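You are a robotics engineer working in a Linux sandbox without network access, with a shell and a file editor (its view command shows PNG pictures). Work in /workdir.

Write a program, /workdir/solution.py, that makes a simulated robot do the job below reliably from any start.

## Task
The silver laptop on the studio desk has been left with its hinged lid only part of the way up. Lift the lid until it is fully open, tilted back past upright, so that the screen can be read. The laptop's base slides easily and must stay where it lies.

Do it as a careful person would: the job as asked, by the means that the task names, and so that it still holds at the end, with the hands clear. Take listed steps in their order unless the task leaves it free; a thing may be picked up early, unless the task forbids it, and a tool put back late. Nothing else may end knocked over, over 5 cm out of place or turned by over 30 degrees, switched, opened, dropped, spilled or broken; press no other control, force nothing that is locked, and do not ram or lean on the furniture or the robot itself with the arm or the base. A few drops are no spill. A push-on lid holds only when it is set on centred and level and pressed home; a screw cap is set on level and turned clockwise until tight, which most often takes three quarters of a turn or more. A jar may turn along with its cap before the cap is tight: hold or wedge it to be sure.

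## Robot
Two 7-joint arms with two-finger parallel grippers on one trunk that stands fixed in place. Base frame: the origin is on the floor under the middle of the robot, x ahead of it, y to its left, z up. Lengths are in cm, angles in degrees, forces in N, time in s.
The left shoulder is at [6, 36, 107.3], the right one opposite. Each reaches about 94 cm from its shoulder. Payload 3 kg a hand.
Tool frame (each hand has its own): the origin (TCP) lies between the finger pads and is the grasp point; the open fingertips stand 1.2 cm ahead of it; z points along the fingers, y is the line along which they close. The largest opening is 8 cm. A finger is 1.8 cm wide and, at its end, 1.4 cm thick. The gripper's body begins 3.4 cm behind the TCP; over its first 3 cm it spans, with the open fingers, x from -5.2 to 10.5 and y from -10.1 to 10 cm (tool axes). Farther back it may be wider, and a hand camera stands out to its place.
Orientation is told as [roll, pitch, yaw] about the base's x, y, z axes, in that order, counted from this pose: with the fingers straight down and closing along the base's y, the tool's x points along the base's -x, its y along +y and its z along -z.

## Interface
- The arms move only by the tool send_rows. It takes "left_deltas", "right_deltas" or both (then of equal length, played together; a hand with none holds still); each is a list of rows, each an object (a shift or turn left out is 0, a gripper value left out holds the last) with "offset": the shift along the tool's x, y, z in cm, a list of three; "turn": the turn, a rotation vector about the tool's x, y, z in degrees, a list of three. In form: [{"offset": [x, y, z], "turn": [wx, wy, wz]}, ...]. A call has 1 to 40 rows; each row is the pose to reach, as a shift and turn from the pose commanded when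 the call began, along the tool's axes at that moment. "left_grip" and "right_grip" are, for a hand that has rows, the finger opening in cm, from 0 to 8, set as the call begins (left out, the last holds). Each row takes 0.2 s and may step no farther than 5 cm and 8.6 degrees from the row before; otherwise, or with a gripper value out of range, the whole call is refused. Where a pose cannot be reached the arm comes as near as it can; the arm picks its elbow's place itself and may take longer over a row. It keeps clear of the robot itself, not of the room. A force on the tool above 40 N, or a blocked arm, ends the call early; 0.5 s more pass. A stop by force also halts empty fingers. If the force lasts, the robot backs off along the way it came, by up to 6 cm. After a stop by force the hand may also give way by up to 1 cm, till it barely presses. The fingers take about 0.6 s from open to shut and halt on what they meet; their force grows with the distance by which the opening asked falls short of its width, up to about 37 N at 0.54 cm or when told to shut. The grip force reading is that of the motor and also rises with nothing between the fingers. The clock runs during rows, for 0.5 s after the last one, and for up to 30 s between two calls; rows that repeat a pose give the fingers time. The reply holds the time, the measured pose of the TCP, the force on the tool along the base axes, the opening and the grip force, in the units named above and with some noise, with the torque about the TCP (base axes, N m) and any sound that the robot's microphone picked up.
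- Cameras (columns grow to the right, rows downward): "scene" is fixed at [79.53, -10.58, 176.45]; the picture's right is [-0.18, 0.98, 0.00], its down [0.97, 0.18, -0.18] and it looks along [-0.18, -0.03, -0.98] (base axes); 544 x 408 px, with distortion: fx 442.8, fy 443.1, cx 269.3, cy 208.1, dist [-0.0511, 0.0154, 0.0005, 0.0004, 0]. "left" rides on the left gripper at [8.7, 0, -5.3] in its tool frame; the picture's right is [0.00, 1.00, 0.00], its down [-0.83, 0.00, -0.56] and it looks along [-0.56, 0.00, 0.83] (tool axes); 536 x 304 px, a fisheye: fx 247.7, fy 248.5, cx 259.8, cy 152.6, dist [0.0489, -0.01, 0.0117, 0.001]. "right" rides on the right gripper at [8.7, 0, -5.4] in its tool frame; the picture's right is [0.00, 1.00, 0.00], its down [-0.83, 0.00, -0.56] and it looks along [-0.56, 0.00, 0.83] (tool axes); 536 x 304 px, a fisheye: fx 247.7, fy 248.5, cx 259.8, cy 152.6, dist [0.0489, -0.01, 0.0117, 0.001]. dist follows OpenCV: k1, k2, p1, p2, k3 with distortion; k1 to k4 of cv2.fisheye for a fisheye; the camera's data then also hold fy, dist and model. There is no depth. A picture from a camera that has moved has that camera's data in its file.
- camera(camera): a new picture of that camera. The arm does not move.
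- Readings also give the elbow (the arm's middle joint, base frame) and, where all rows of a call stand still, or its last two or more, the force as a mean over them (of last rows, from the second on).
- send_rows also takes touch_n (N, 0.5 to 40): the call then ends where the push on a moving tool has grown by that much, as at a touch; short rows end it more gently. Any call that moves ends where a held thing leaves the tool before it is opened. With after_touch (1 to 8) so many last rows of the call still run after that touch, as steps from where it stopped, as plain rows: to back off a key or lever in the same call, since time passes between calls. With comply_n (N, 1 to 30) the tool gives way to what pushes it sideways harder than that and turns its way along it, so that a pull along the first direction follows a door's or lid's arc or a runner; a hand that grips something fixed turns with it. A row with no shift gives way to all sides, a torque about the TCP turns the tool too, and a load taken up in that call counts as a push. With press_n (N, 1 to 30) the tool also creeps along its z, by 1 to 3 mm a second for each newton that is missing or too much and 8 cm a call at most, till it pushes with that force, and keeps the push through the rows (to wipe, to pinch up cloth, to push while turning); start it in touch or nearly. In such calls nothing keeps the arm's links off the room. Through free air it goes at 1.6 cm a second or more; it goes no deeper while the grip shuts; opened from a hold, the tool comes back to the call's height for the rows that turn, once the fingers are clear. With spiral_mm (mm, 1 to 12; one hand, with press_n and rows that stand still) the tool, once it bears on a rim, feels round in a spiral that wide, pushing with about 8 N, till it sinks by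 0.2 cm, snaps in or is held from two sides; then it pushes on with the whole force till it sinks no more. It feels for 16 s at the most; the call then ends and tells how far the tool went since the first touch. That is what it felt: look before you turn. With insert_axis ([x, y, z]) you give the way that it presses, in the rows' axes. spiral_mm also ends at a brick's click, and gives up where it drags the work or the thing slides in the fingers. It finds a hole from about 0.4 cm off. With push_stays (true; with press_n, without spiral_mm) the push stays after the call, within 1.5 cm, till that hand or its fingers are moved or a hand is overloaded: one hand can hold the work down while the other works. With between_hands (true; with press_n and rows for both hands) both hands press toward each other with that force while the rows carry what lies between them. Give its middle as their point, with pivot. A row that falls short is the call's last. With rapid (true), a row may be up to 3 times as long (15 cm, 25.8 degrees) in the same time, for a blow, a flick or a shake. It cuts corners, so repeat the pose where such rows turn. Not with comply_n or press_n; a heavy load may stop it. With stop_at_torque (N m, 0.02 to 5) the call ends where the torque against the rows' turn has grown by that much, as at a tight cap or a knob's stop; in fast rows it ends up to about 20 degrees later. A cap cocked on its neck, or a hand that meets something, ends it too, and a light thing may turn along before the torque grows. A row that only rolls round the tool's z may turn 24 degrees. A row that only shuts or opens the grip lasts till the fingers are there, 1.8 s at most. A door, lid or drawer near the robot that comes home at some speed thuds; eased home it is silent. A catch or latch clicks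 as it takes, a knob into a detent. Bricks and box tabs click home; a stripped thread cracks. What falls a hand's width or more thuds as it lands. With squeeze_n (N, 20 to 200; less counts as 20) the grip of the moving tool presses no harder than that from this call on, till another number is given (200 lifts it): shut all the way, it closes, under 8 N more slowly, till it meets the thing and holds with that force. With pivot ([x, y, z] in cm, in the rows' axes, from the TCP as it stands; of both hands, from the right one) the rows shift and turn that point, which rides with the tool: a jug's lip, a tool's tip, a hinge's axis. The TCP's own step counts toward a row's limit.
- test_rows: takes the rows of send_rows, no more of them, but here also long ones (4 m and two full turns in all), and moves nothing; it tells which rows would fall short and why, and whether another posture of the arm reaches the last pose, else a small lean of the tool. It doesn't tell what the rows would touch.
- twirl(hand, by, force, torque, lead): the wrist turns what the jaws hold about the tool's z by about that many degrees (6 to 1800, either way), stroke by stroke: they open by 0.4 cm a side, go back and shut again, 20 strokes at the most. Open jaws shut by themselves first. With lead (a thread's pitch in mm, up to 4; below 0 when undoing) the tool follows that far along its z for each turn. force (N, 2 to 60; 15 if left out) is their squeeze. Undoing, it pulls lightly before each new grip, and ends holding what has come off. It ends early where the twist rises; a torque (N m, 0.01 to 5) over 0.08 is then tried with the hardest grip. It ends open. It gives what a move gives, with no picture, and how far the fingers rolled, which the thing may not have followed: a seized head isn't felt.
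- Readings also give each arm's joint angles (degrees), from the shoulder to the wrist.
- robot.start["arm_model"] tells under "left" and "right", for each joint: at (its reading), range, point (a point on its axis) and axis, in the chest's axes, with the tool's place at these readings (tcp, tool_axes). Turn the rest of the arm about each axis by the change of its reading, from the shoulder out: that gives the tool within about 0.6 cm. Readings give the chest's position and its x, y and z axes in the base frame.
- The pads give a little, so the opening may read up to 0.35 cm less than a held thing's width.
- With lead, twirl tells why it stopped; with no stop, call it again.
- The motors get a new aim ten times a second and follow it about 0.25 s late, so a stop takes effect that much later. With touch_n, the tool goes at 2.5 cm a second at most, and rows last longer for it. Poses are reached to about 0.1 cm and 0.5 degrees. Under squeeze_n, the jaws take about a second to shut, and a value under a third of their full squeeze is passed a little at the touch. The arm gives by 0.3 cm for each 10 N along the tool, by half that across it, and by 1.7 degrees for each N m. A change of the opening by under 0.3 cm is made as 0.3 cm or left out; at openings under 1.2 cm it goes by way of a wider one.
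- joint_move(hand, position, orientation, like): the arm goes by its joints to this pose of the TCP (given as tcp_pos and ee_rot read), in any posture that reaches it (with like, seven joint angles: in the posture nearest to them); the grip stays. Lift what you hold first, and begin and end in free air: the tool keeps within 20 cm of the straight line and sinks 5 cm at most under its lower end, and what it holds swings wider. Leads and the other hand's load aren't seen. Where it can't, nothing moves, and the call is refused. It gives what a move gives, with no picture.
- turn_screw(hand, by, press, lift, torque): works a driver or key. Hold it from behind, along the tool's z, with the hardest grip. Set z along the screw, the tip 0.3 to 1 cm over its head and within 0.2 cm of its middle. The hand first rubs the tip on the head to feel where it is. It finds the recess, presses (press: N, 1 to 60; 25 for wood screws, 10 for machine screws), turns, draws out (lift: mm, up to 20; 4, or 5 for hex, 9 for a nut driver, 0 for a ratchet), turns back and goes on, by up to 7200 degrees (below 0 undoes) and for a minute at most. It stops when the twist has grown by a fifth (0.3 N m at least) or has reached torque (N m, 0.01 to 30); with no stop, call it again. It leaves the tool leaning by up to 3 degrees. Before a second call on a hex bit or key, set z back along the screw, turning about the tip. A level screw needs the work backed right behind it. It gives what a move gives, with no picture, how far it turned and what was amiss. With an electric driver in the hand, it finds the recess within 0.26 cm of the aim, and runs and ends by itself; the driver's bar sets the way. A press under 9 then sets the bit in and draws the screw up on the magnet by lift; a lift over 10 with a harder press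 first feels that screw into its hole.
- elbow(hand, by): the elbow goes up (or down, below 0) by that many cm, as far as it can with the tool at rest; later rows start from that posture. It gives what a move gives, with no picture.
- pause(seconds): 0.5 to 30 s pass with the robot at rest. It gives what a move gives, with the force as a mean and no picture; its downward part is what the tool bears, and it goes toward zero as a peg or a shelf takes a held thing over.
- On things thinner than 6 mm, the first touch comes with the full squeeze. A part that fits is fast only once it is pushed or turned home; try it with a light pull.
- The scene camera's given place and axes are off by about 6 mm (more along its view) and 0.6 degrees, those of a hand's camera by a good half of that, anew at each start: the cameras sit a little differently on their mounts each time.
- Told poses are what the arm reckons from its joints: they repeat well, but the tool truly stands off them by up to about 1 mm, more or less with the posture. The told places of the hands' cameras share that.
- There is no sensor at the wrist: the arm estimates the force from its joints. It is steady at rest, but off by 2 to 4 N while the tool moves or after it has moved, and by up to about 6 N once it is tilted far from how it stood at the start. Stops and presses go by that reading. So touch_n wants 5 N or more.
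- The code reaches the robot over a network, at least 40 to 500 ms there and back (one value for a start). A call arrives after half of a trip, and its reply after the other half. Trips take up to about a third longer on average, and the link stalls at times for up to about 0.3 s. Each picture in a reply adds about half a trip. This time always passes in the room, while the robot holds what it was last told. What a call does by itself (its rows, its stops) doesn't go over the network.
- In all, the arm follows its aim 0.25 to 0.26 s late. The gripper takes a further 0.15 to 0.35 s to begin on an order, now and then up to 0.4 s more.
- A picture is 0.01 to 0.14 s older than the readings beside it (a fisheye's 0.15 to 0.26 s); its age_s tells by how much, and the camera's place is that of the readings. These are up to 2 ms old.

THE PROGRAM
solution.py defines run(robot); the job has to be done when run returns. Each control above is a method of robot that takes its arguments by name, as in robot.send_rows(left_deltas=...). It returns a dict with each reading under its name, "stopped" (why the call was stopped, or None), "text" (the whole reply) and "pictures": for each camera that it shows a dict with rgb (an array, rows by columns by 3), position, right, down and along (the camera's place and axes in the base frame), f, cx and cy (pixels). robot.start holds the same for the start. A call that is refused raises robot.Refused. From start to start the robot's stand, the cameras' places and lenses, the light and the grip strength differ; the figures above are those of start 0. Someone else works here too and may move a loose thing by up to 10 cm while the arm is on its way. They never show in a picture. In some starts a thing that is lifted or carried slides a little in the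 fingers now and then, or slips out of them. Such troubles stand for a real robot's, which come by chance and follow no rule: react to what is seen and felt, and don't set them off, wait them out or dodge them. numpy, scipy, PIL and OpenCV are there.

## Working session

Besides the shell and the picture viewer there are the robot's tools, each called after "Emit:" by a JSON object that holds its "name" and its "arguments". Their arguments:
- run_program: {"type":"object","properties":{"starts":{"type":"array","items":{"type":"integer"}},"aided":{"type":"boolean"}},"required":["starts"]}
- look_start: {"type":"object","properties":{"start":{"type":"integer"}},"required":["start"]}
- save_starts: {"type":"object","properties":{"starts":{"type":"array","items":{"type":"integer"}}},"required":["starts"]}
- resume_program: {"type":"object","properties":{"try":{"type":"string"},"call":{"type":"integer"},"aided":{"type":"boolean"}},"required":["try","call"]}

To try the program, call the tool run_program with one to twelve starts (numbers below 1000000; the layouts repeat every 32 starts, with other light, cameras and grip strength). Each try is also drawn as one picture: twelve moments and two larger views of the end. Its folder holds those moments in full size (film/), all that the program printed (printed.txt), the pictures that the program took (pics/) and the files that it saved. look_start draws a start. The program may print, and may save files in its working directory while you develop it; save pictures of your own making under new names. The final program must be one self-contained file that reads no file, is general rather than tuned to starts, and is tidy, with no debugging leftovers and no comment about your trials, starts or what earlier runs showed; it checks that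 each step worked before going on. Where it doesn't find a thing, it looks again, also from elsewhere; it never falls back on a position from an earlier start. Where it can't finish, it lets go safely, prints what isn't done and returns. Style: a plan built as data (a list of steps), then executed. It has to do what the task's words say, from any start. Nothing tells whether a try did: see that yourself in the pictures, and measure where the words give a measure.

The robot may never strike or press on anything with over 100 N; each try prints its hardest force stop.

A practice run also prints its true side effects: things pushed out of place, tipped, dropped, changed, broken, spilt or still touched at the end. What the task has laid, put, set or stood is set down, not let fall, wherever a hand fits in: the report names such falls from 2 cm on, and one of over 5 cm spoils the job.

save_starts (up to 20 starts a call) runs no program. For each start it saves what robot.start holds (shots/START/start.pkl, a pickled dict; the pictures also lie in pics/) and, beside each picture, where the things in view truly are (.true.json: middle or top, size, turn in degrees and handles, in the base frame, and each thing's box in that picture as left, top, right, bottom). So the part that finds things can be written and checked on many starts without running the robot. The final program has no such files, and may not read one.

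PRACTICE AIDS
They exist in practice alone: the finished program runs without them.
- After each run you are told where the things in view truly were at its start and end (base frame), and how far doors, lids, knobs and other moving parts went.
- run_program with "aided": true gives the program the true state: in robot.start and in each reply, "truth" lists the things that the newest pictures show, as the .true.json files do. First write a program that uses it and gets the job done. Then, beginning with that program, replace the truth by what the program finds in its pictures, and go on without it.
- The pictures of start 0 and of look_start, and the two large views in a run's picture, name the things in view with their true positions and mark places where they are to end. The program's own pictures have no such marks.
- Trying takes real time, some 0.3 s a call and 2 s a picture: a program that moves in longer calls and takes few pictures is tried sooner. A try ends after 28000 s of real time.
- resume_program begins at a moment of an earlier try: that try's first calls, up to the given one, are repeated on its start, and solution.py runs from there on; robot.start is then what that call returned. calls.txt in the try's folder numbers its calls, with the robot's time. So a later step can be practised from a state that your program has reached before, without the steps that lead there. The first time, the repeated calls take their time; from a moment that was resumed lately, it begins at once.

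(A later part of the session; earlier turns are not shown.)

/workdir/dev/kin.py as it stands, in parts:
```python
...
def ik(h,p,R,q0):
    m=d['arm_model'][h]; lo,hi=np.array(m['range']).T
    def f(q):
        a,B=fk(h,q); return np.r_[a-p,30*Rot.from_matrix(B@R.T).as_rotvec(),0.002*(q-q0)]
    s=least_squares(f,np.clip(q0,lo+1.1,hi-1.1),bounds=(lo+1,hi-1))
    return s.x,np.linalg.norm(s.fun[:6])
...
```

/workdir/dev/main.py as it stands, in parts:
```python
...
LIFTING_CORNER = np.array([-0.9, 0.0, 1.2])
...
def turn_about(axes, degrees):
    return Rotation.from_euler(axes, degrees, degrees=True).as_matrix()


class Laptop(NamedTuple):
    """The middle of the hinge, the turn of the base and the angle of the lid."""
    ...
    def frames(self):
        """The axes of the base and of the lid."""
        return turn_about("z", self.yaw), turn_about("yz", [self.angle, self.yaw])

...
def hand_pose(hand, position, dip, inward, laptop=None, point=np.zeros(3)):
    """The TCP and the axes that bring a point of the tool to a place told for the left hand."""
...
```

View /workdir/runs/008_start4/film.png

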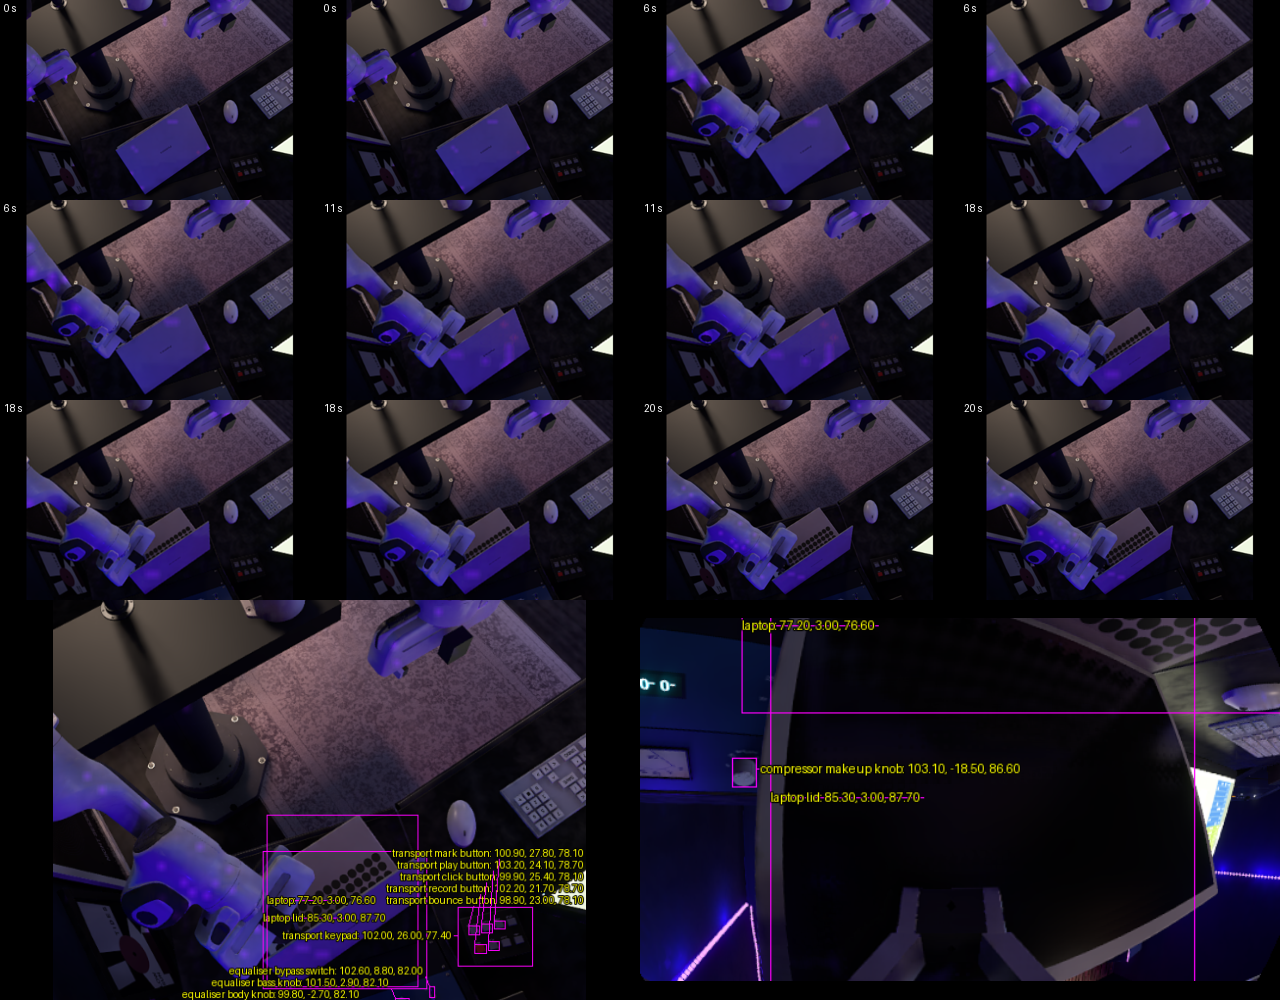

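View /workdir/runs/008_start5/film.png

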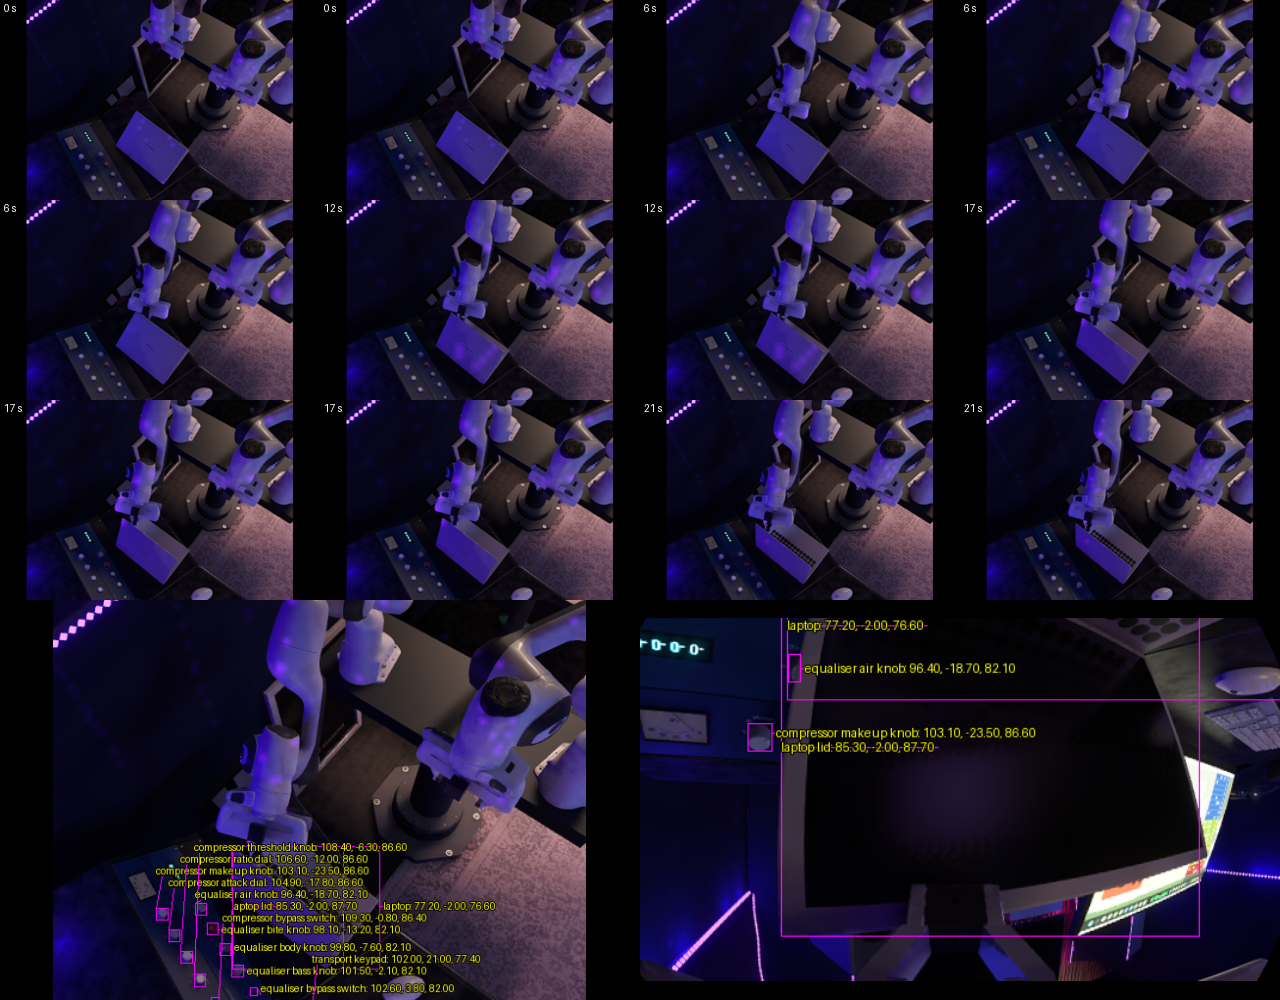

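```bash
cd /workdir; cat > solution.py <<'EOF'
def run(robot):
    s=robot.start
    print({k:v for k,v in s.items() if k.startswith('right') or k in('stopped','t')})
EOF
```

```text
(no output)
```

Emit:
{"name": "resume_program", "arguments": {"try": "008_start4", "call": 1}}

```text
start 4: the program ran to its end; ended at 3 s after 0 calls; force stops 0; side effects: none; picture: runs/009_start4/film.png
truly, at the start (base frame, cm): laptop lid middle [78.9, 3.0, 83.3], turned to 34.0 degrees (shut 0.0, open 110.0); computer mouse middle [80.5, 35.5, 77.3], turned -125.0 degrees
truly, at the end (base frame, cm): laptop lid middle [78.9, 3.0, 83.3], turned to 34.0 degrees (shut 0.0, open 110.0); laptop middle [77.2, 3.0, 76.6], turned -90.0 degrees; equaliser air knob middle [96.4, -13.8, 82.1], turned to 135.0 degrees (shut 0.0, open 270.0); equaliser bite knob middle [98.1, -8.2, 82.1], turned to 135.0 degrees (shut 0.0, open 270.0); equaliser body knob middle [99.8, -2.7, 82.1], turned to 135.0 degrees (shut 0.0, open 270.0); computer mouse middle [80.5, 35.5, 77.3], turned -125.0 degrees; equaliser bass knob middle [101.5, 2.9, 82.1], turned to 135.0 degrees (shut 0.0, open 270.0)
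truly, parts that move: laptop lid turns from 0 (shut) to 110 (open) degrees: 34 at the start, 34 to 34 on the way, 34 at the end; equaliser air knob turns from 0 (shut) to 270 (open) degrees: 135 at the start, 135 to 135 on the way, 135 at the end; equaliser bite knob turns from 0 (shut) to 270 (open) degrees: 135 at the start, 135 to 135 on the way, 135 at the end; equaliser body knob turns from 0 (shut) to 270 (open) degrees: 135 at the start, 135 to 135 on the way, 135 at the end; equaliser bass knob turns from 0 (shut) to 270 (open) degrees: 135 at the start, 135 to 135 on the way, 135 at the end
{'stopped': None, 't': 3.0, 'right_tcp_pos': [58.93, -6.6, 86.91], 'right_ee_rot': [0.3, -31.9, 21.9], 'right_contact_force': [-1.0, -0.2, -0.3], 'right_mean force': [-1.26, 0.1, 0.27], 'right_ft_torque': [0.04, -0.05, -0.04], 'right_width': 0.0, 'right_grip_force': 32.0, 'right_joint angles': [42.4, 26.0, -20.9, 129.7, -48.1, -9.6, 53.8], 'right_elbow': [23.31, -24.21, 132.3], "right joints allow a turn about the tool's z of": [180.0, -290.0]}
```

Emit:
{"name": "resume_program", "arguments": {"try": "008_start4", "call": 10}}

```text
start 4: the program ran to its end; ended at 20 s after 0 calls; force stops 1, the hardest at 40 N; side effects: laptop lid is still touched; picture: runs/010_start4/film.png
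truly, at the start (base frame, cm): laptop lid middle [78.9, 3.0, 83.3], turned to 34.0 degrees (shut 0.0, open 110.0); computer mouse middle [80.5, 35.5, 77.3], turned -125.0 degrees
truly, at the end (base frame, cm): laptop lid middle [85.3, 3.0, 87.7], turned to 76.6 degrees (shut 0.0, open 110.0); equaliser air knob middle [96.4, -13.8, 82.1], turned to 135.0 degrees (shut 0.0, open 270.0); laptop middle [77.2, 3.0, 76.6], turned -90.0 degrees; equaliser bite knob middle [98.1, -8.2, 82.1], turned to 135.0 degrees (shut 0.0, open 270.0); equaliser body knob middle [99.8, -2.7, 82.1], turned to 135.0 degrees (shut 0.0, open 270.0); equaliser bass knob middle [101.5, 2.9, 82.1], turned to 135.0 degrees (shut 0.0, open 270.0); compressor attack dial middle [104.9, -12.8, 86.6], turned to 0.0 degrees (shut 0.0, open 180.0); compressor makeup knob middle [103.1, -18.5, 86.6], turned to 0.0 degrees (shut 0.0, open 270.0); compressor ratio dial middle [106.6, -7.1, 86.6], turned to 0.0 degrees (shut 0.0, open 180.0); equaliser bypass switch middle [102.6, 8.8, 82.0], turned to -0.0 degrees (shut 0.0, open 50.0); transport bounce button middle [98.9, 23.0, 78.1], slid to -0.0 (shut 0.0, open 0.3); transport record button middle [102.2, 21.7, 78.7], slid to -0.0 (shut 0.0, open 0.3); transport click button middle [99.9, 25.4, 78.1], slid to -0.0 (shut 0.0, open 0.3); transport play button middle [103.2, 24.1, 78.7], slid to -0.0 (shut 0.0, open 0.3); transport keypad middle [102.0, 26.0, 77.4], turned -112.0 degrees; transport mark button middle [100.9, 27.8, 78.1], slid to -0.0 (shut 0.0, open 0.3)
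truly, parts that move: laptop lid turns from 0 (shut) to 110 (open) degrees: 34 at the start, 34 to 76.6 on the way, 76.6 at the end; equaliser air knob turns from 0 (shut) to 270 (open) degrees: 135 at the start, 135 to 135 on the way, 135 at the end; equaliser bite knob turns from 0 (shut) to 270 (open) degrees: 135 at the start, 135 to 135 on the way, 135 at the end; equaliser body knob turns from 0 (shut) to 270 (open) degrees: 135 at the start, 135 to 135 on the way, 135 at the end; equaliser bass knob turns from 0 (shut) to 270 (open) degrees: 135 at the start, 135 to 135 on the way, 135 at the end; compressor makeup knob turns from 0 (shut) to 270 (open) degrees: 0 at the start, 0 to 0 on the way, 0 at the end; compressor attack dial turns from 0 (shut) to 180 (open) degrees: 0 at the start, 0 to 0 on the way, 0 at the end; equaliser bypass switch turns from 0 (shut) to 50 (open) degrees: -0 at the start, -0 to -0 on the way, -0 at the end
{'stopped': None, 't': 19.8, 'right_tcp_pos': [81.67, -6.61, 94.17], 'right_ee_rot': [0.7, -53.3, 22.0], 'right_contact_force': [-5.6, -1.4, -2.2], 'right_ft_torque': [-0.12, 0.05, 0.04], 'right_width': 0.0, 'right_grip_force': 0.1, 'right_joint angles': [20.5, 46.7, -7.5, 88.8, -46.6, -12.8, 46.3], 'right_elbow': [33.21, -27.01, 122.99], "right joints allow a turn about the tool's z of": [200.0, -290.0]}
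```

Emit:
{"name": "resume_program", "arguments": {"try": "008_start4", "call": 7}}

```text
start 4: the program ran to its end; ended at 14 s after 0 calls; force stops 1, the hardest at 40 N; side effects: laptop lid is still touched; picture: runs/011_start4/film.png
truly, at the start (base frame, cm): laptop lid middle [78.9, 3.0, 83.3], turned to 34.0 degrees (shut 0.0, open 110.0); computer mouse middle [80.5, 35.5, 77.3], turned -125.0 degrees
truly, at the end (base frame, cm): laptop lid middle [81.9, 3.0, 86.2], turned to 56.2 degrees (shut 0.0, open 110.0); laptop middle [77.2, 3.0, 76.6], turned -90.0 degrees; equaliser air knob middle [96.4, -13.8, 82.1], turned to 135.0 degrees (shut 0.0, open 270.0); equaliser bite knob middle [98.1, -8.2, 82.1], turned to 135.0 degrees (shut 0.0, open 270.0); equaliser body knob middle [99.8, -2.7, 82.1], turned to 135.0 degrees (shut 0.0, open 270.0); equaliser bass knob middle [101.5, 2.9, 82.1], turned to 135.0 degrees (shut 0.0, open 270.0); compressor attack dial middle [104.9, -12.8, 86.6], turned to 0.0 degrees (shut 0.0, open 180.0); compressor makeup knob middle [103.1, -18.5, 86.6], turned to 0.0 degrees (shut 0.0, open 270.0); compressor ratio dial middle [106.6, -7.1, 86.6], turned to 0.0 degrees (shut 0.0, open 180.0); equaliser bypass switch middle [102.6, 8.8, 82.0], turned to -0.0 degrees (shut 0.0, open 50.0); transport bounce button middle [98.9, 23.0, 78.1], slid to -0.0 (shut 0.0, open 0.3); transport record button middle [102.2, 21.7, 78.7], slid to -0.0 (shut 0.0, open 0.3); transport click button middle [99.9, 25.4, 78.1], slid to -0.0 (shut 0.0, open 0.3); transport play button middle [103.2, 24.1, 78.7], slid to -0.0 (shut 0.0, open 0.3); computer mouse middle [80.5, 35.5, 77.3], turned -125.0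 degrees; transport keypad middle [102.0, 26.0, 77.4], turned -112.0 degrees
truly, parts that move: laptop lid turns from 0 (shut) to 110 (open) degrees: 34 at the start, 34 to 56.2 on the way, 56.2 at the end; equaliser air knob turns from 0 (shut) to 270 (open) degrees: 135 at the start, 135 to 135 on the way, 135 at the end; equaliser bite knob turns from 0 (shut) to 270 (open) degrees: 135 at the start, 135 to 135 on the way, 135 at the end; equaliser body knob turns from 0 (shut) to 270 (open) degrees: 135 at the start, 135 to 135 on the way, 135 at the end; equaliser bass knob turns from 0 (shut) to 270 (open) degrees: 135 at the start, 135 to 135 on the way, 135 at the end; compressor makeup knob turns from 0 (shut) to 270 (open) degrees: 0 at the start, 0 to 0 on the way, 0 at the end; compressor attack dial turns from 0 (shut) to 180 (open) degrees: 0 at the start, 0 to 0 on the way, 0 at the end; equaliser bypass switch turns from 0 (shut) to 50 (open) degrees: -0 at the start, -0 to -0 on the way, -0 at the end
{'stopped': 'stopped in row 4 (right hand): the force on the tool passed its limit at 40 N (the readings are from after the stop); the commanded pose is now the measured one', 't': 14.3, 'right_tcp_pos': [75.65, -6.69, 92.36], 'right_ee_rot': [-0.7, -46.8, 22.0], 'right_contact_force': [-2.5, 2.3, 1.0], 'right_ft_torque': [-0.24, -0.09, -0.14], 'right_width': 0.0, 'right_grip_force': 32.2, 'right_joint angles': [28.4, 39.3, -14.1, 102.4, -46.7, -11.9, 49.5], 'right_elbow': [30.01, -25.31, 126.69], "right joints allow a turn about the tool's z of": [200.0, -290.0]}
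```

Emit:
{"name": "resume_program", "arguments": {"try": "008_start5", "call": 2}}

```text
start 5: the program ran to its end; ended at 6 s after 0 calls; force stops 1, the hardest at 40 N; side effects: laptop lid is still touched; picture: runs/012_start5/film.png
truly, at the start (base frame, cm): laptop lid middle [78.9, -2.0, 83.3], turned to 34.0 degrees (shut 0.0, open 110.0)
truly, at the end (base frame, cm): laptop lid middle [78.9, -2.0, 83.3], turned to 33.7 degrees (shut 0.0, open 110.0); laptop middle [77.2, -2.0, 76.6], turned -90.0 degrees; equaliser air knob middle [96.4, -18.7, 82.1], turned to 135.0 degrees (shut 0.0, open 270.0); equaliser bite knob middle [98.1, -13.2, 82.1], turned to 135.0 degrees (shut 0.0, open 270.0); equaliser body knob middle [99.8, -7.6, 82.1], turned to 135.0 degrees (shut 0.0, open 270.0); equaliser bass knob middle [101.5, -2.1, 82.1], turned to 135.0 degrees (shut 0.0, open 270.0); compressor makeup knob middle [103.1, -23.5, 86.6], turned to 0.0 degrees (shut 0.0, open 270.0); compressor attack dial middle [104.9, -17.8, 86.6], turned to 0.0 degrees (shut 0.0, open 180.0); equaliser bypass switch middle [102.6, 3.8, 82.0], turned to -0.0 degrees (shut 0.0, open 50.0); compressor ratio dial middle [106.6, -12.0, 86.6], turned to 0.0 degrees (shut 0.0, open 180.0); compressor threshold knob middle [108.4, -6.3, 86.6], turned to 0.0 degrees (shut 0.0, open 270.0); compressor bypass switch middle [109.3, -0.8, 86.4], turned to -0.0 degrees (shut 0.0, open 50.0); computer mouse middle [80.5, 30.5, 77.3], turned -125.0 degrees
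truly, parts that move: laptop lid turns from 0 (shut) to 110 (open) degrees: 34 at the start, 33.7 to 34 on the way, 33.7 at the end; equaliser air knob turns from 0 (shut) to 270 (open) degrees: 135 at the start, 135 to 135 on the way, 135 at the end; equaliser bite knob turns from 0 (shut) to 270 (open) degrees: 135 at the start, 135 to 135 on the way, 135 at the end; equaliser body knob turns from 0 (shut) to 270 (open) degrees: 135 at the start, 135 to 135 on the way, 135 at the end; equaliser bass knob turns from 0 (shut) to 270 (open) degrees: 135 at the start, 135 to 135 on the way, 135 at the end; compressor makeup knob turns from 0 (shut) to 270 (open) degrees: 0 at the start, 0 to 0 on the way, 0 at the end; compressor attack dial turns from 0 (shut) to 180 (open) degrees: 0 at the start, 0 to 0 on the way, 0 at the end; equaliser bypass switch turns from 0 (shut) to 50 (open) degrees: -0 at the start, -0 to -0 on the way, -0 at the end
{'stopped': 'stopped in row 10 (right hand): the force on the tool passed its limit at 40 N (the readings are from after the stop); the commanded pose is now the measured one', 't': 6.0, 'right_tcp_pos': [69.65, -11.71, 86.41], 'right_ee_rot': [-0.4, -41.6, 21.9], 'right_contact_force': [-1.3, 2.6, -0.7], 'right_ft_torque': [-0.51, -0.29, -0.31], 'right_width': 0.0, 'right_grip_force': 2.0, 'right_joint angles': [30.7, 37.2, -17.0, 118.6, -32.2, -19.7, 33.8], 'right_elbow': [29.1, -25.1, 127.7], "right joints allow a turn about the tool's z of": [200.0, -290.0]}
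```

```bash
cd /workdir; for k in 0 1 2 3; do cat runs/008_start$k/printed.txt; done; ls runs/007_start2/pics; cat runs/007_start2/printed.txt | cut -c1-200 | head -30
```

```text
left 9 0
33 37.9 [82.8, -2.1, 77.4] [0.01, 1.0, -0.01] [-0.1, 5.3, -4.5] [56, 41, -43, 118, -52, -26, 67]
39 42.5 [82.9, -2.1, 77.4] [0.02, 1.0, -0.01] [2.2, 2.3, -2.1] [54, 39, -42, 117, -54, -24, 67]
45 46.5 [83.0, -2.1, 77.4] [0.03, 1.0, -0.01] [0.1, 3.7, -2.4] [54, 39, -42, 116, -53, -24, 67]
51 50.6 [83.1, -2.2, 77.3] [0.06, 1.0, 0.0] [-1.1, 0.3, -3.3] [52, 39, -41, 113, -54, -24, 66]
57 56.0 [83.3, -2.2, 77.3] [0.07, 1.0, 0.0] [0.3, 2.0, -6.2] [49, 39, -39, 110, -54, -24, 67]
63 61.0 [83.5, -2.2, 77.3] [0.08, 1.0, 0.0] [-0.1, 1.7, -4.9] [47, 40, -38, 107, -55, -24, 67]
69 65.1 [83.8, -2.3, 77.3] [0.1, 0.99, 0.0] [-1.8, 5.0, -4.9] [44, 41, -36, 104, -55, -23, 67]
75 69.4 [84.2, -2.4, 77.3] [0.13, 0.99, 0.0] [-0.5, 0.8, -1.9] [41, 43, -34, 99, -55, -23, 67]
left 9 0
33 37.6 [87.8, 2.9, 77.5] [0.01, 1.0, -0.01] [-5.3, 0.5, -1.6] [21, 35, -5, 119, -20, -17, 17]
39 42.0 [88.0, 2.9, 77.4] [0.02, 1.0, -0.01] [-1.6, -0.5, -0.8] [20, 34, -4, 118, -20, -16, 16]
45 46.1 [88.1, 2.9, 77.4] [0.03, 1.0, -0.01] [-5.6, 0.7, -3.8] [17, 34, -2, 116, -21, -16, 16]
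51 50.5 [88.1, 2.8, 77.3] [0.06, 1.0, 0.0] [-4.4, 0.2, -6.6] [17, 35, -2, 114, -21, -16, 16]
57 56.2 [88.3, 2.8, 77.3] [0.07, 1.0, 0.0] [-4.5, -1.6, -6.6] [15, 36, -1, 110, -21, -15, 16]
63 60.9 [88.4, 2.8, 77.3] [0.08, 1.0, 0.0] [-5.3, -2.1, -5.6] [14, 37, 1, 108, -22, -16, 16]
69 65.2 [88.8, 2.7, 77.3] [0.11, 0.99, 0.0] [-4.7, -0.9, -4.2] [11, 39, 4, 103, -23, -15, 15]
75 69.0 [89.2, 2.7, 77.3] [0.13, 0.99, 0.0] [-5.7, -1.8, -2.0] [11, 41, 3, 100, -22, -15, 15]
left 9 4
33 37.2 [87.9, -2.1, 77.4] [0.02, 1.0, -0.01] [1.1, -1.2, -3.1] [32, 38, -15, 113, -36, -15, 40]
39 40.7 [88.0, -2.1, 77.4] [0.03, 1.0, -0.01] [-0.4, -1.1, -4.9] [32, 36, -16, 113, -36, -15, 39]
45 45.4 [88.0, -2.0, 77.4] [0.03, 1.0, 0.0] [1.8, -3.3, -6.8] [30, 36, -14, 111, -36, -14, 39]
51 51.2 [88.0, -2.0, 77.4] [0.03, 1.0, 0.0] [1.7, -1.4, -9.4] [29, 35, -14, 110, -36, -14, 39]
57 57.0 [88.0, -2.0, 77.4] [0.04, 1.0, 0.0] [0.5, -3.2, -7.8] [27, 35, -12, 107, -37, -13, 38]
63 63.0 [88.0, -2.1, 77.3] [0.05, 1.0, 0.0] [-1.7, -3.5, -3.1] [23, 36, -8, 104, -38, -12, 37]
69 68.4 [88.2, -2.1, 77.3] [0.06, 1.0, 0.0] [0.0, -4.0, -5.1] [22, 38, -8, 100, -37, -12, 37]
75 73.8 [88.2, -2.1, 77.3] [0.06, 1.0, 0.0] [-2.6, -3.0, -2.9] [18, 41, -3, 95, -38, -11, 35]
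right 13 0
33 37.1 [82.7, -2.1, 77.5] [0.0, 1.0, -0.01] [-1.1, 0.7, -1.4] [24, 30, -11, 131, -22, -24, 18]
39 42.4 [82.7, -2.1, 77.5] [0.0, 1.0, -0.01] [-2.2, -1.3, -4.2] [22, 28, -10, 130, -23, -23, 19]
45 47.6 [82.7, -2.1, 77.5] [0.0, 1.0, -0.01] [-2.4, 2.7, -1.0] [21, 28, -9, 128, -24, -23, 19]
51 52.8 [82.7, -2.1, 77.5] [0.0, 1.0, -0.01] [-2.5, 1.2, -1.1] [19, 28, -7, 125, -26, -22, 20]
57 58.7 [82.7, -2.1, 77.5] [0.0, 1.0, -0.01] [-2.2, 1.4, -3.5] [18, 29, -7, 123, -26, -22, 20]
63 65.1 [82.7, -2.1, 77.5] [0.0, 1.0, -0.01] [-3.4, 2.3, -2.1] [16, 30, -5, 120, -27, -22, 20]
69 70.8 [82.7, -2.1, 77.5] [0.0, 1.0, -0.01] [-3.3, 0.6, -2.0] [14, 32, -4, 116, -28, -22, 20]
75 77.2 [82.7, -2.1, 77.5] [0.0, 1.0, -0.01] [-4.1, 1.0, -1.2] [13, 34, -3, 113, -28, -22, 21]
000_left.json
000_left.png
000_right.json
000_right.png
000_scene.json
000_scene.png
001_scene.json
001_scene.png
002_left.json
002_left.png
003_right.json
003_right.png
006_scene.json
006_scene.png
007_left.json
007_left.png
008_right.json
008_right.png
010_scene.json
010_scene.png
011_left.json
011_left.png
012_right.json
012_right.png
017_scene.json
017_scene.png
018_left.json
018_left.png
035_scene.json
035_scene.png
036_left.json
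036_left.png
037_right.json
037_right.png
  fit ['scene', 'left', 'right'] 16 first 0.83 best 0.93 [88.07, -2.12, 77.25, 0.05, 33.91]
    6.6 l 9 [59.0, 19.87, 111.26] F [1.1, -0.9, -1.9] q [17, -11, 0, 132, 4, 36, -8]  34.0 [87.7, -2.1, 77.5] [77.2, -2.0, 76.6] -90.0
    6.6 r 9 [59.1, -24.15, 111.28] F [-0.1, -1.0, -0.6] q [7, -12, 5, 134, 8, 36, -16]  34.0 [87.7, -2.1, 77.5] [77.2, -2.0, 76.6] -90.0
  fit ['scene', 'left', 'right'] 1 first 0.94 best 0.94 [88.08, -2.1, 77.24, -0.1, 34.18]
   10.1 r 12 [59.56, -11.4, 86.55] F [0.3, -0.1, -1.8] q [48, 26, -28, 135, -32, -12, 44]  34.0 [87.7, -2.1, 77.5] [77.2, -2.0, 76.6] -90.0
  fit ['scene', 'left', 'right'] 1 first 0.98 best 0.98 [88.2, -2.22, 77.34, -0.1, 34.0]
   15.4 r 21 [69.52, -11.35, 86.26] F [0.5, -0.5, -2.1] q [42, 39, -27, 119, -29, -19, 43]  34.0 [87.7, -2.1, 77.5] [77.2, -2.0, 76.6] -90.0
   22.2 r 31 [80.13, -11.57, 95.38] F [-2.2, -1.9, -5.5] q [29, 41, -19, 101, -32, -14, 40]  72.8 [87.7, -2.0, 77.5] [77.2, -2.0, 76.6] -90.0
  fit ['scene', 'left'] 1 first 0.81 best 0.81 [88.01, -2.23, 77.1, -0.04, 72.69]
   26.1 l 15 [70.53, 6.88, 80.49] F [0.1, -2.1, -1.5] q [24, 45, 1, 96, -10, 30, 32]  72.9 [87.7, -2.0, 77.5] [77.2, -2.0, 76.6] -90.0
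   30.2 l 29 [70.43, 6.88, 78.45] F [-0.3, -1.1, 0.7] q [24, 47, 1, 95, -10, 29, 32] stopped in row 18  72.9 [87.7, -2.0, 77.4] [77.2, -2.0, 76.6] -90.0
   32.6 l 9 [70.45, 6.86, 78.41] F [-7.0, 0.7, 15.6] q [24, 47, 1, 95, -10, 28, 32]  72.9 [87.7, -2.1, 77.5] [77.2, -2.0, 76.6] -90.0
   40.0 r 34 [90.21, -11.5, 95.89] F [-1.6, -1.4, -1.8] q [17, 58, -7, 71, -31, -10, 35]  104.0 [87.7, -2.0, 77.4] [77.2, -2.0, 76.6] -90.0
   45.0 r 40 [92.23, -11.48, 95.47] F [-3.1, -2.5, -1.4] q [14, 63, -4, 62, -31, -6, 32] stopped in row 22  110.0 [87.7, -2.1, 77.4] [77.2, -2.0, 76.6] -90.0
   46.4 r 40 [92.25, -11.5, 95.48] F [-4.8, -1.9, -0.7] q [13, 63, -1, 62, -31, -6, 31] stopped in row 4 ( 110.0 [87.7, -2.1, 77.4] [77.2, -2.0, 76.6] -90.0
   47.7 r 4 [86.42, -11.46, 95.41] F [1.5, -1.8, -1.3] q [26, 52, -18, 84, -26, -18, 38]  110.0 [87.7, -2.1, 77.5] [77.2, -2.0, 76.6] -90.0
   50.5 l 11 [70.45, 6.9, 79.01] F [1.2, -2.0, -2.3] q [24, 46, 1, 95, -10, 30, 32]  110.0 [87.5, -2.1, 77.3] [77.0, -1.9, 76.5] -91.0
   52.5 l 7 [64.51, 10.04, 89.11] F [0.3, -1.4, -2.5] q [23, 25, 2, 115, -9, 31, 32]  110.0 [87.5, -2.1, 77.3] [77.0, -1.9, 76.5] -91.0
   55.2 l 11 [59.08, 19.92, 111.34] F [1.2, -3.0, -3.1] q [15, -11, 2, 132, 4, 36, -8]  110.0 [87.5, -2.1, 77.3] [77.0, -1.9, 76.5] -91.0
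   58.6 r 14 [58.96, -24.07, 111.19] F [0.7, -0.5, -0.8] q [-38, -19, 48, 133, 28, 40, -29]  110.0 [87.5, -2.1, 77.3] [77.0, -1.9, 76.5] -91.0
  fit ['scene', 'left', 'right'] 1 first 1.00 best 1.00 [87.85, -2.2, 77.13, -1.06, 109.73]
The lid is open to its stop, at 110 degrees.
The base stayed in place (measured shift 0.2 cm, turn 1.0 degrees).
Traceback (most recent call last):
  File "solution.py", line 544, in run
    finally: _pk.dump(_LOG, open('looks.pkl', 'wb'))
```

```bash
cd /workdir; cat > dev/cl.py <<'EOF'
import sys; sys.path.insert(0,'dev')
from main import *
import kin, pickle
def gap(pose, lap):
    # least distance of lid's points from the hand's boxes
    p,R=pose
    pts=np.array([(x,y,z) for x in np.linspace(-21.25,0,44) for y in np.linspace(-15.5,15.5,63) for z in(-.3,.3)])
    t=(lap.hinge+pts@lap.frames[1].T-p)@R
    out=[]
    for lo,hi in (((-3.2,-10.1,-10),(3.2,10.1,-3.4)),((-5.7,-2.5,-7.4),(0,2.5,-3.4)),((0,-2.5,-7.4),(10.5,2.5,-3.4)),((-5,-5,-25),(5,5,-10))):
        out.append(np.linalg.norm(np.maximum(np.maximum(lo-t,t-hi),0),axis=1).min())
    return np.round(out,2)
def lp(lap,a,off,yaw,r,d0=48):
    tip=turn_about('y',a)@[-r,off,0]; return hand_pose('right',tip,np.interp(a,[34,100],[d0,30]),yaw,lap,LIFTING_CORNER)
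L=Laptop(87.7,-2,77.5,0,34)
print('008_5',gap(lp(L,27,9,22,18.6),L),'008_4',gap(lp(L,55,9,22,17.85),L._replace(angle=56.5)),'007',gap(lp(L,27,9,15,19.2),L))
for off,yaw,r,d0 in((9,15,19.2,48),(11,20,19.2,48),(12,20,19.2,48),(12,22,19.2,48),(12,20,19.5,44),(13,22,19.2,48)):
    print(off,yaw,r,d0,gap(lp(L,27,off,yaw,r,d0),L),[gap(lp(L,a,off,yaw,r,d0),L._replace(angle=a+1.5)).min() for a in(34,45,55,70,85,100,109)])
for a in(34,45,50,55):
  for dip in(65,70,75):
    p,R=hand_pose('left',(-18.5,9,-.4),dip,0,L,np.array([.9,0,1.2]))
    print('hold',a,dip,gap((p,R),L._replace(angle=a)),gap((p+[0,0,2],R),L._replace(angle=a)), 'cam z',round((p+R@[10.5,0,-3.4])[2]-76,1))
for k in range(0,32,3):
    d=pickle.load(open(f'shots/{k}/start.pkl','rb')); print(k,d['right_joint angles'],d['right_tcp_pos'],d['left_joint angles'])
print(kin.d['arm_model']['right']['range'])
for px,cy in((82.7,-2),(87.7,3),(90,8),(92,13),(78,-10)):
    L=Laptop(px,cy,77.5,0,34); q=np.array([10,20,0,120,0,0,0.])
    for a in(27,70,112):
        p,R=lp(L,a,12,20,19.2); q,e=kin.ik('right',p,R,q); print(px,cy,a,q.round(),round(e,2),round(np.linalg.norm(p-[6,-36,107.3]),1))
EOF
python3 dev/cl.py
```

```text
008_5 [0.   0.56 1.39 6.33] 008_4 [0.   0.47 1.17 6.24] 007 [0.72 1.36 2.3  7.41]
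9 15 19.2 48 [0.72 1.36 2.3  7.41] [np.float64(1.32), np.float64(1.39), np.float64(1.44), np.float64(1.68), np.float64(2.11), np.float64(2.66), np.float64(2.98)]
11 20 19.2 48 [0.82 1.18 2.   7.42] [np.float64(1.44), np.float64(1.51), np.float64(1.56), np.float64(1.8), np.float64(2.23), np.float64(2.77), np.float64(3.08)]
12 20 19.2 48 [1.05 1.18 2.   7.65] [np.float64(1.67), np.float64(1.75), np.float64(1.81), np.float64(2.07), np.float64(2.51), np.float64(3.07), np.float64(3.38)]
12 22 19.2 48 [0.97 1.11 1.88 7.57] [np.float64(1.6), np.float64(1.68), np.float64(1.74), np.float64(1.99), np.float64(2.42), np.float64(2.97), np.float64(3.27)]
12 20 19.5 44 [1.41 1.56 2.45 8.01] [np.float64(1.92), np.float64(2.02), np.float64(2.09), np.float64(2.34), np.float64(2.71), np.float64(3.18), np.float64(3.44)]
13 22 19.2 48 [1.22 1.22 2.18 7.82] [np.float64(1.85), np.float64(1.95), np.float64(2.02), np.float64(2.28), np.float64(2.73), np.float64(3.29), np.float64(3.59)]
hold 34 65 [1.63 0.35 5.23 0.45] [0.79 0.   3.99 2.1 ] cam z 1.2
hold 34 70 [0.69 0.06 4.6  0.  ] [0.   0.   3.26 1.66] cam z 2.1
hold 34 75 [0.03 0.   4.06 0.  ] [0.   0.   2.55 1.3 ] cam z 3.1
hold 45 65 [5.42 3.92 9.28 3.49] [4.44 2.52 7.9  2.71] cam z 1.2
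hold 45 70 [4.62 3.45 8.61 2.37] [3.49 2.03 7.21 1.68] cam z 2.1
hold 45 75 [3.92 3.05 7.98 1.19] [2.57 1.64 6.57 0.67] cam z 3.1
hold 50 65 [ 7.27  5.53 11.03  5.25] [6.2  4.24 9.75 4.4 ] cam z 1.2
hold 50 70 [ 6.45  4.99 10.34  4.07] [5.25 3.7  9.06 3.39] cam z 2.1
hold 50 75 [5.68 4.52 9.68 2.82] [4.4  3.23 8.4  2.3 ] cam z 3.1
hold 55 65 [ 9.1   7.09 12.71  7.05] [ 8.02  5.94 11.56  6.21] cam z 1.2
hold 55 70 [ 8.23  6.48 11.99  5.83] [ 7.09  5.34 10.84  5.15] cam z 2.1
hold 55 75 [ 7.4   5.94 11.3   4.52] [ 6.26  4.79 10.15  4.01] cam z 3.1
0 [4.2, -20.0, 4.3, 122.1, 1.5, 77.8, 8.0] [50.48, -28.72, 119.02] [15.4, -14.3, 7.4, 126.4, 2.0, 67.9, 21.8]
3 [8.4, -7.1, 4.8, 119.2, 0.6, 67.9, 12.9] [56.35, -24.03, 112.16] [5.5, -5.8, 2.8, 114.9, 0.3, 70.9, 8.1]
6 [2.4, -6.2, 2.2, 108.7, 0.3, 77.5, 4.5] [58.7, -31.64, 118.63] [5.5, 1.2, 4.7, 97.0, -0.1, 81.7, 10.1]
9 [5.6, -17.1, 6.2, 121.4, 1.8, 75.6, 11.1] [51.58, -25.81, 117.67] [10.8, -16.3, 9.2, 114.0, 2.6, 82.0, 19.2]
12 [5.8, 5.4, 4.6, 91.5, -0.4, 83.2, 10.4] [64.14, -25.7, 120.89] [11.1, 12.3, 4.6, 95.6, -1.0, 72.1, 15.8]
15 [6.2, -14.7, 7.1, 117.1, 1.8, 77.5, 12.7] [52.64, -24.25, 118.98] [6.9, -15.3, 8.8, 116.8, 2.5, 78.5, 15.1]
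18 [3.9, -3.8, 1.5, 102.4, 0.1, 81.3, 5.4] [59.94, -30.85, 121.01] [7.8, 3.1, 5.3, 97.5, -0.3, 79.4, 13.1]
21 [7.4, -21.2, 9.4, 121.7, 3.5, 79.4, 15.6] [48.14, -21.83, 119.98] [8.0, -19.6, 7.3, 131.4, 2.7, 68.2, 13.8]
24 [5.0, -15.1, 4.0, 123.3, 1.1, 71.6, 8.5] [53.04, -28.25, 115.08] [15.3, -8.0, 5.3, 105.9, 0.8, 82.1, 20.5]
27 [7.9, -12.0, 7.2, 120.5, 1.6, 71.3, 14.4] [53.59, -22.72, 114.76] [9.5, -11.1, 6.0, 118.4, 1.2, 72.6, 15.1]
30 [5.1, -20.2, 4.6, 125.0, 1.6, 75.1, 9.1] [50.16, -27.87, 117.25] [8.0, -0.8, 4.5, 110.0, 0.0, 70.6, 12.5]
[[-164.0, 164.0], [-99.0, 99.0], [-164.0, 164.0], [6.0, 174.0], [-164.0, 164.0], [-33.0, 179.0], [-209.0, 119.0]]
82.7 -2 27 [ 19.  30.   2. 134.   2. -26.  -2.] 0.0 65.4
82.7 -2 70 [ 11.  31.   6. 118.  -3. -21.  -2.] 0.0 73.0
82.7 -2 112 [  5.  54.  12.  82.  -8. -15.  -5.] 0.0 86.1
87.7 3 27 [ 27.  36.  -3. 120.   6. -18.  -1.] 0.0 71.6
87.7 3 70 [ 19.  39.   1. 102.   2. -14.  -2.] 0.0 79.2
87.7 3 112 [13. 68.  8. 55. -0. -3. -8.] 0.0 92.2
90 8 27 [ 35.  41.  -8. 111.   7. -13.   3.] 0.0 75.6
90 8 70 [27. 45. -5. 91.  5. -8.  0.] 0.0 83.1
90 8 112 [19. 83.  1. 27.  0. 11. -2.] 1.51 95.9
92 13 27 [ 41.  47. -13. 101.   6.  -7.   9.] 0.0 79.5
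92 13 70 [ 33.  52. -10.  79.   5.  -2.   6.] 0.0 86.9
92 13 112 [23. 82. -4. 27.  0. 11.  4.] 5.1 99.5
78 -10 27 [ -4.  25.  17. 146.  -1. -32. -10.] 0.08 59.0
78 -10 70 [-11.  25.  21. 131.  -8. -26.  -7.] 0.0 66.5
78 -10 112 [-11.  46.  22. 101. -13. -22. -10.] 0.0 79.9
```

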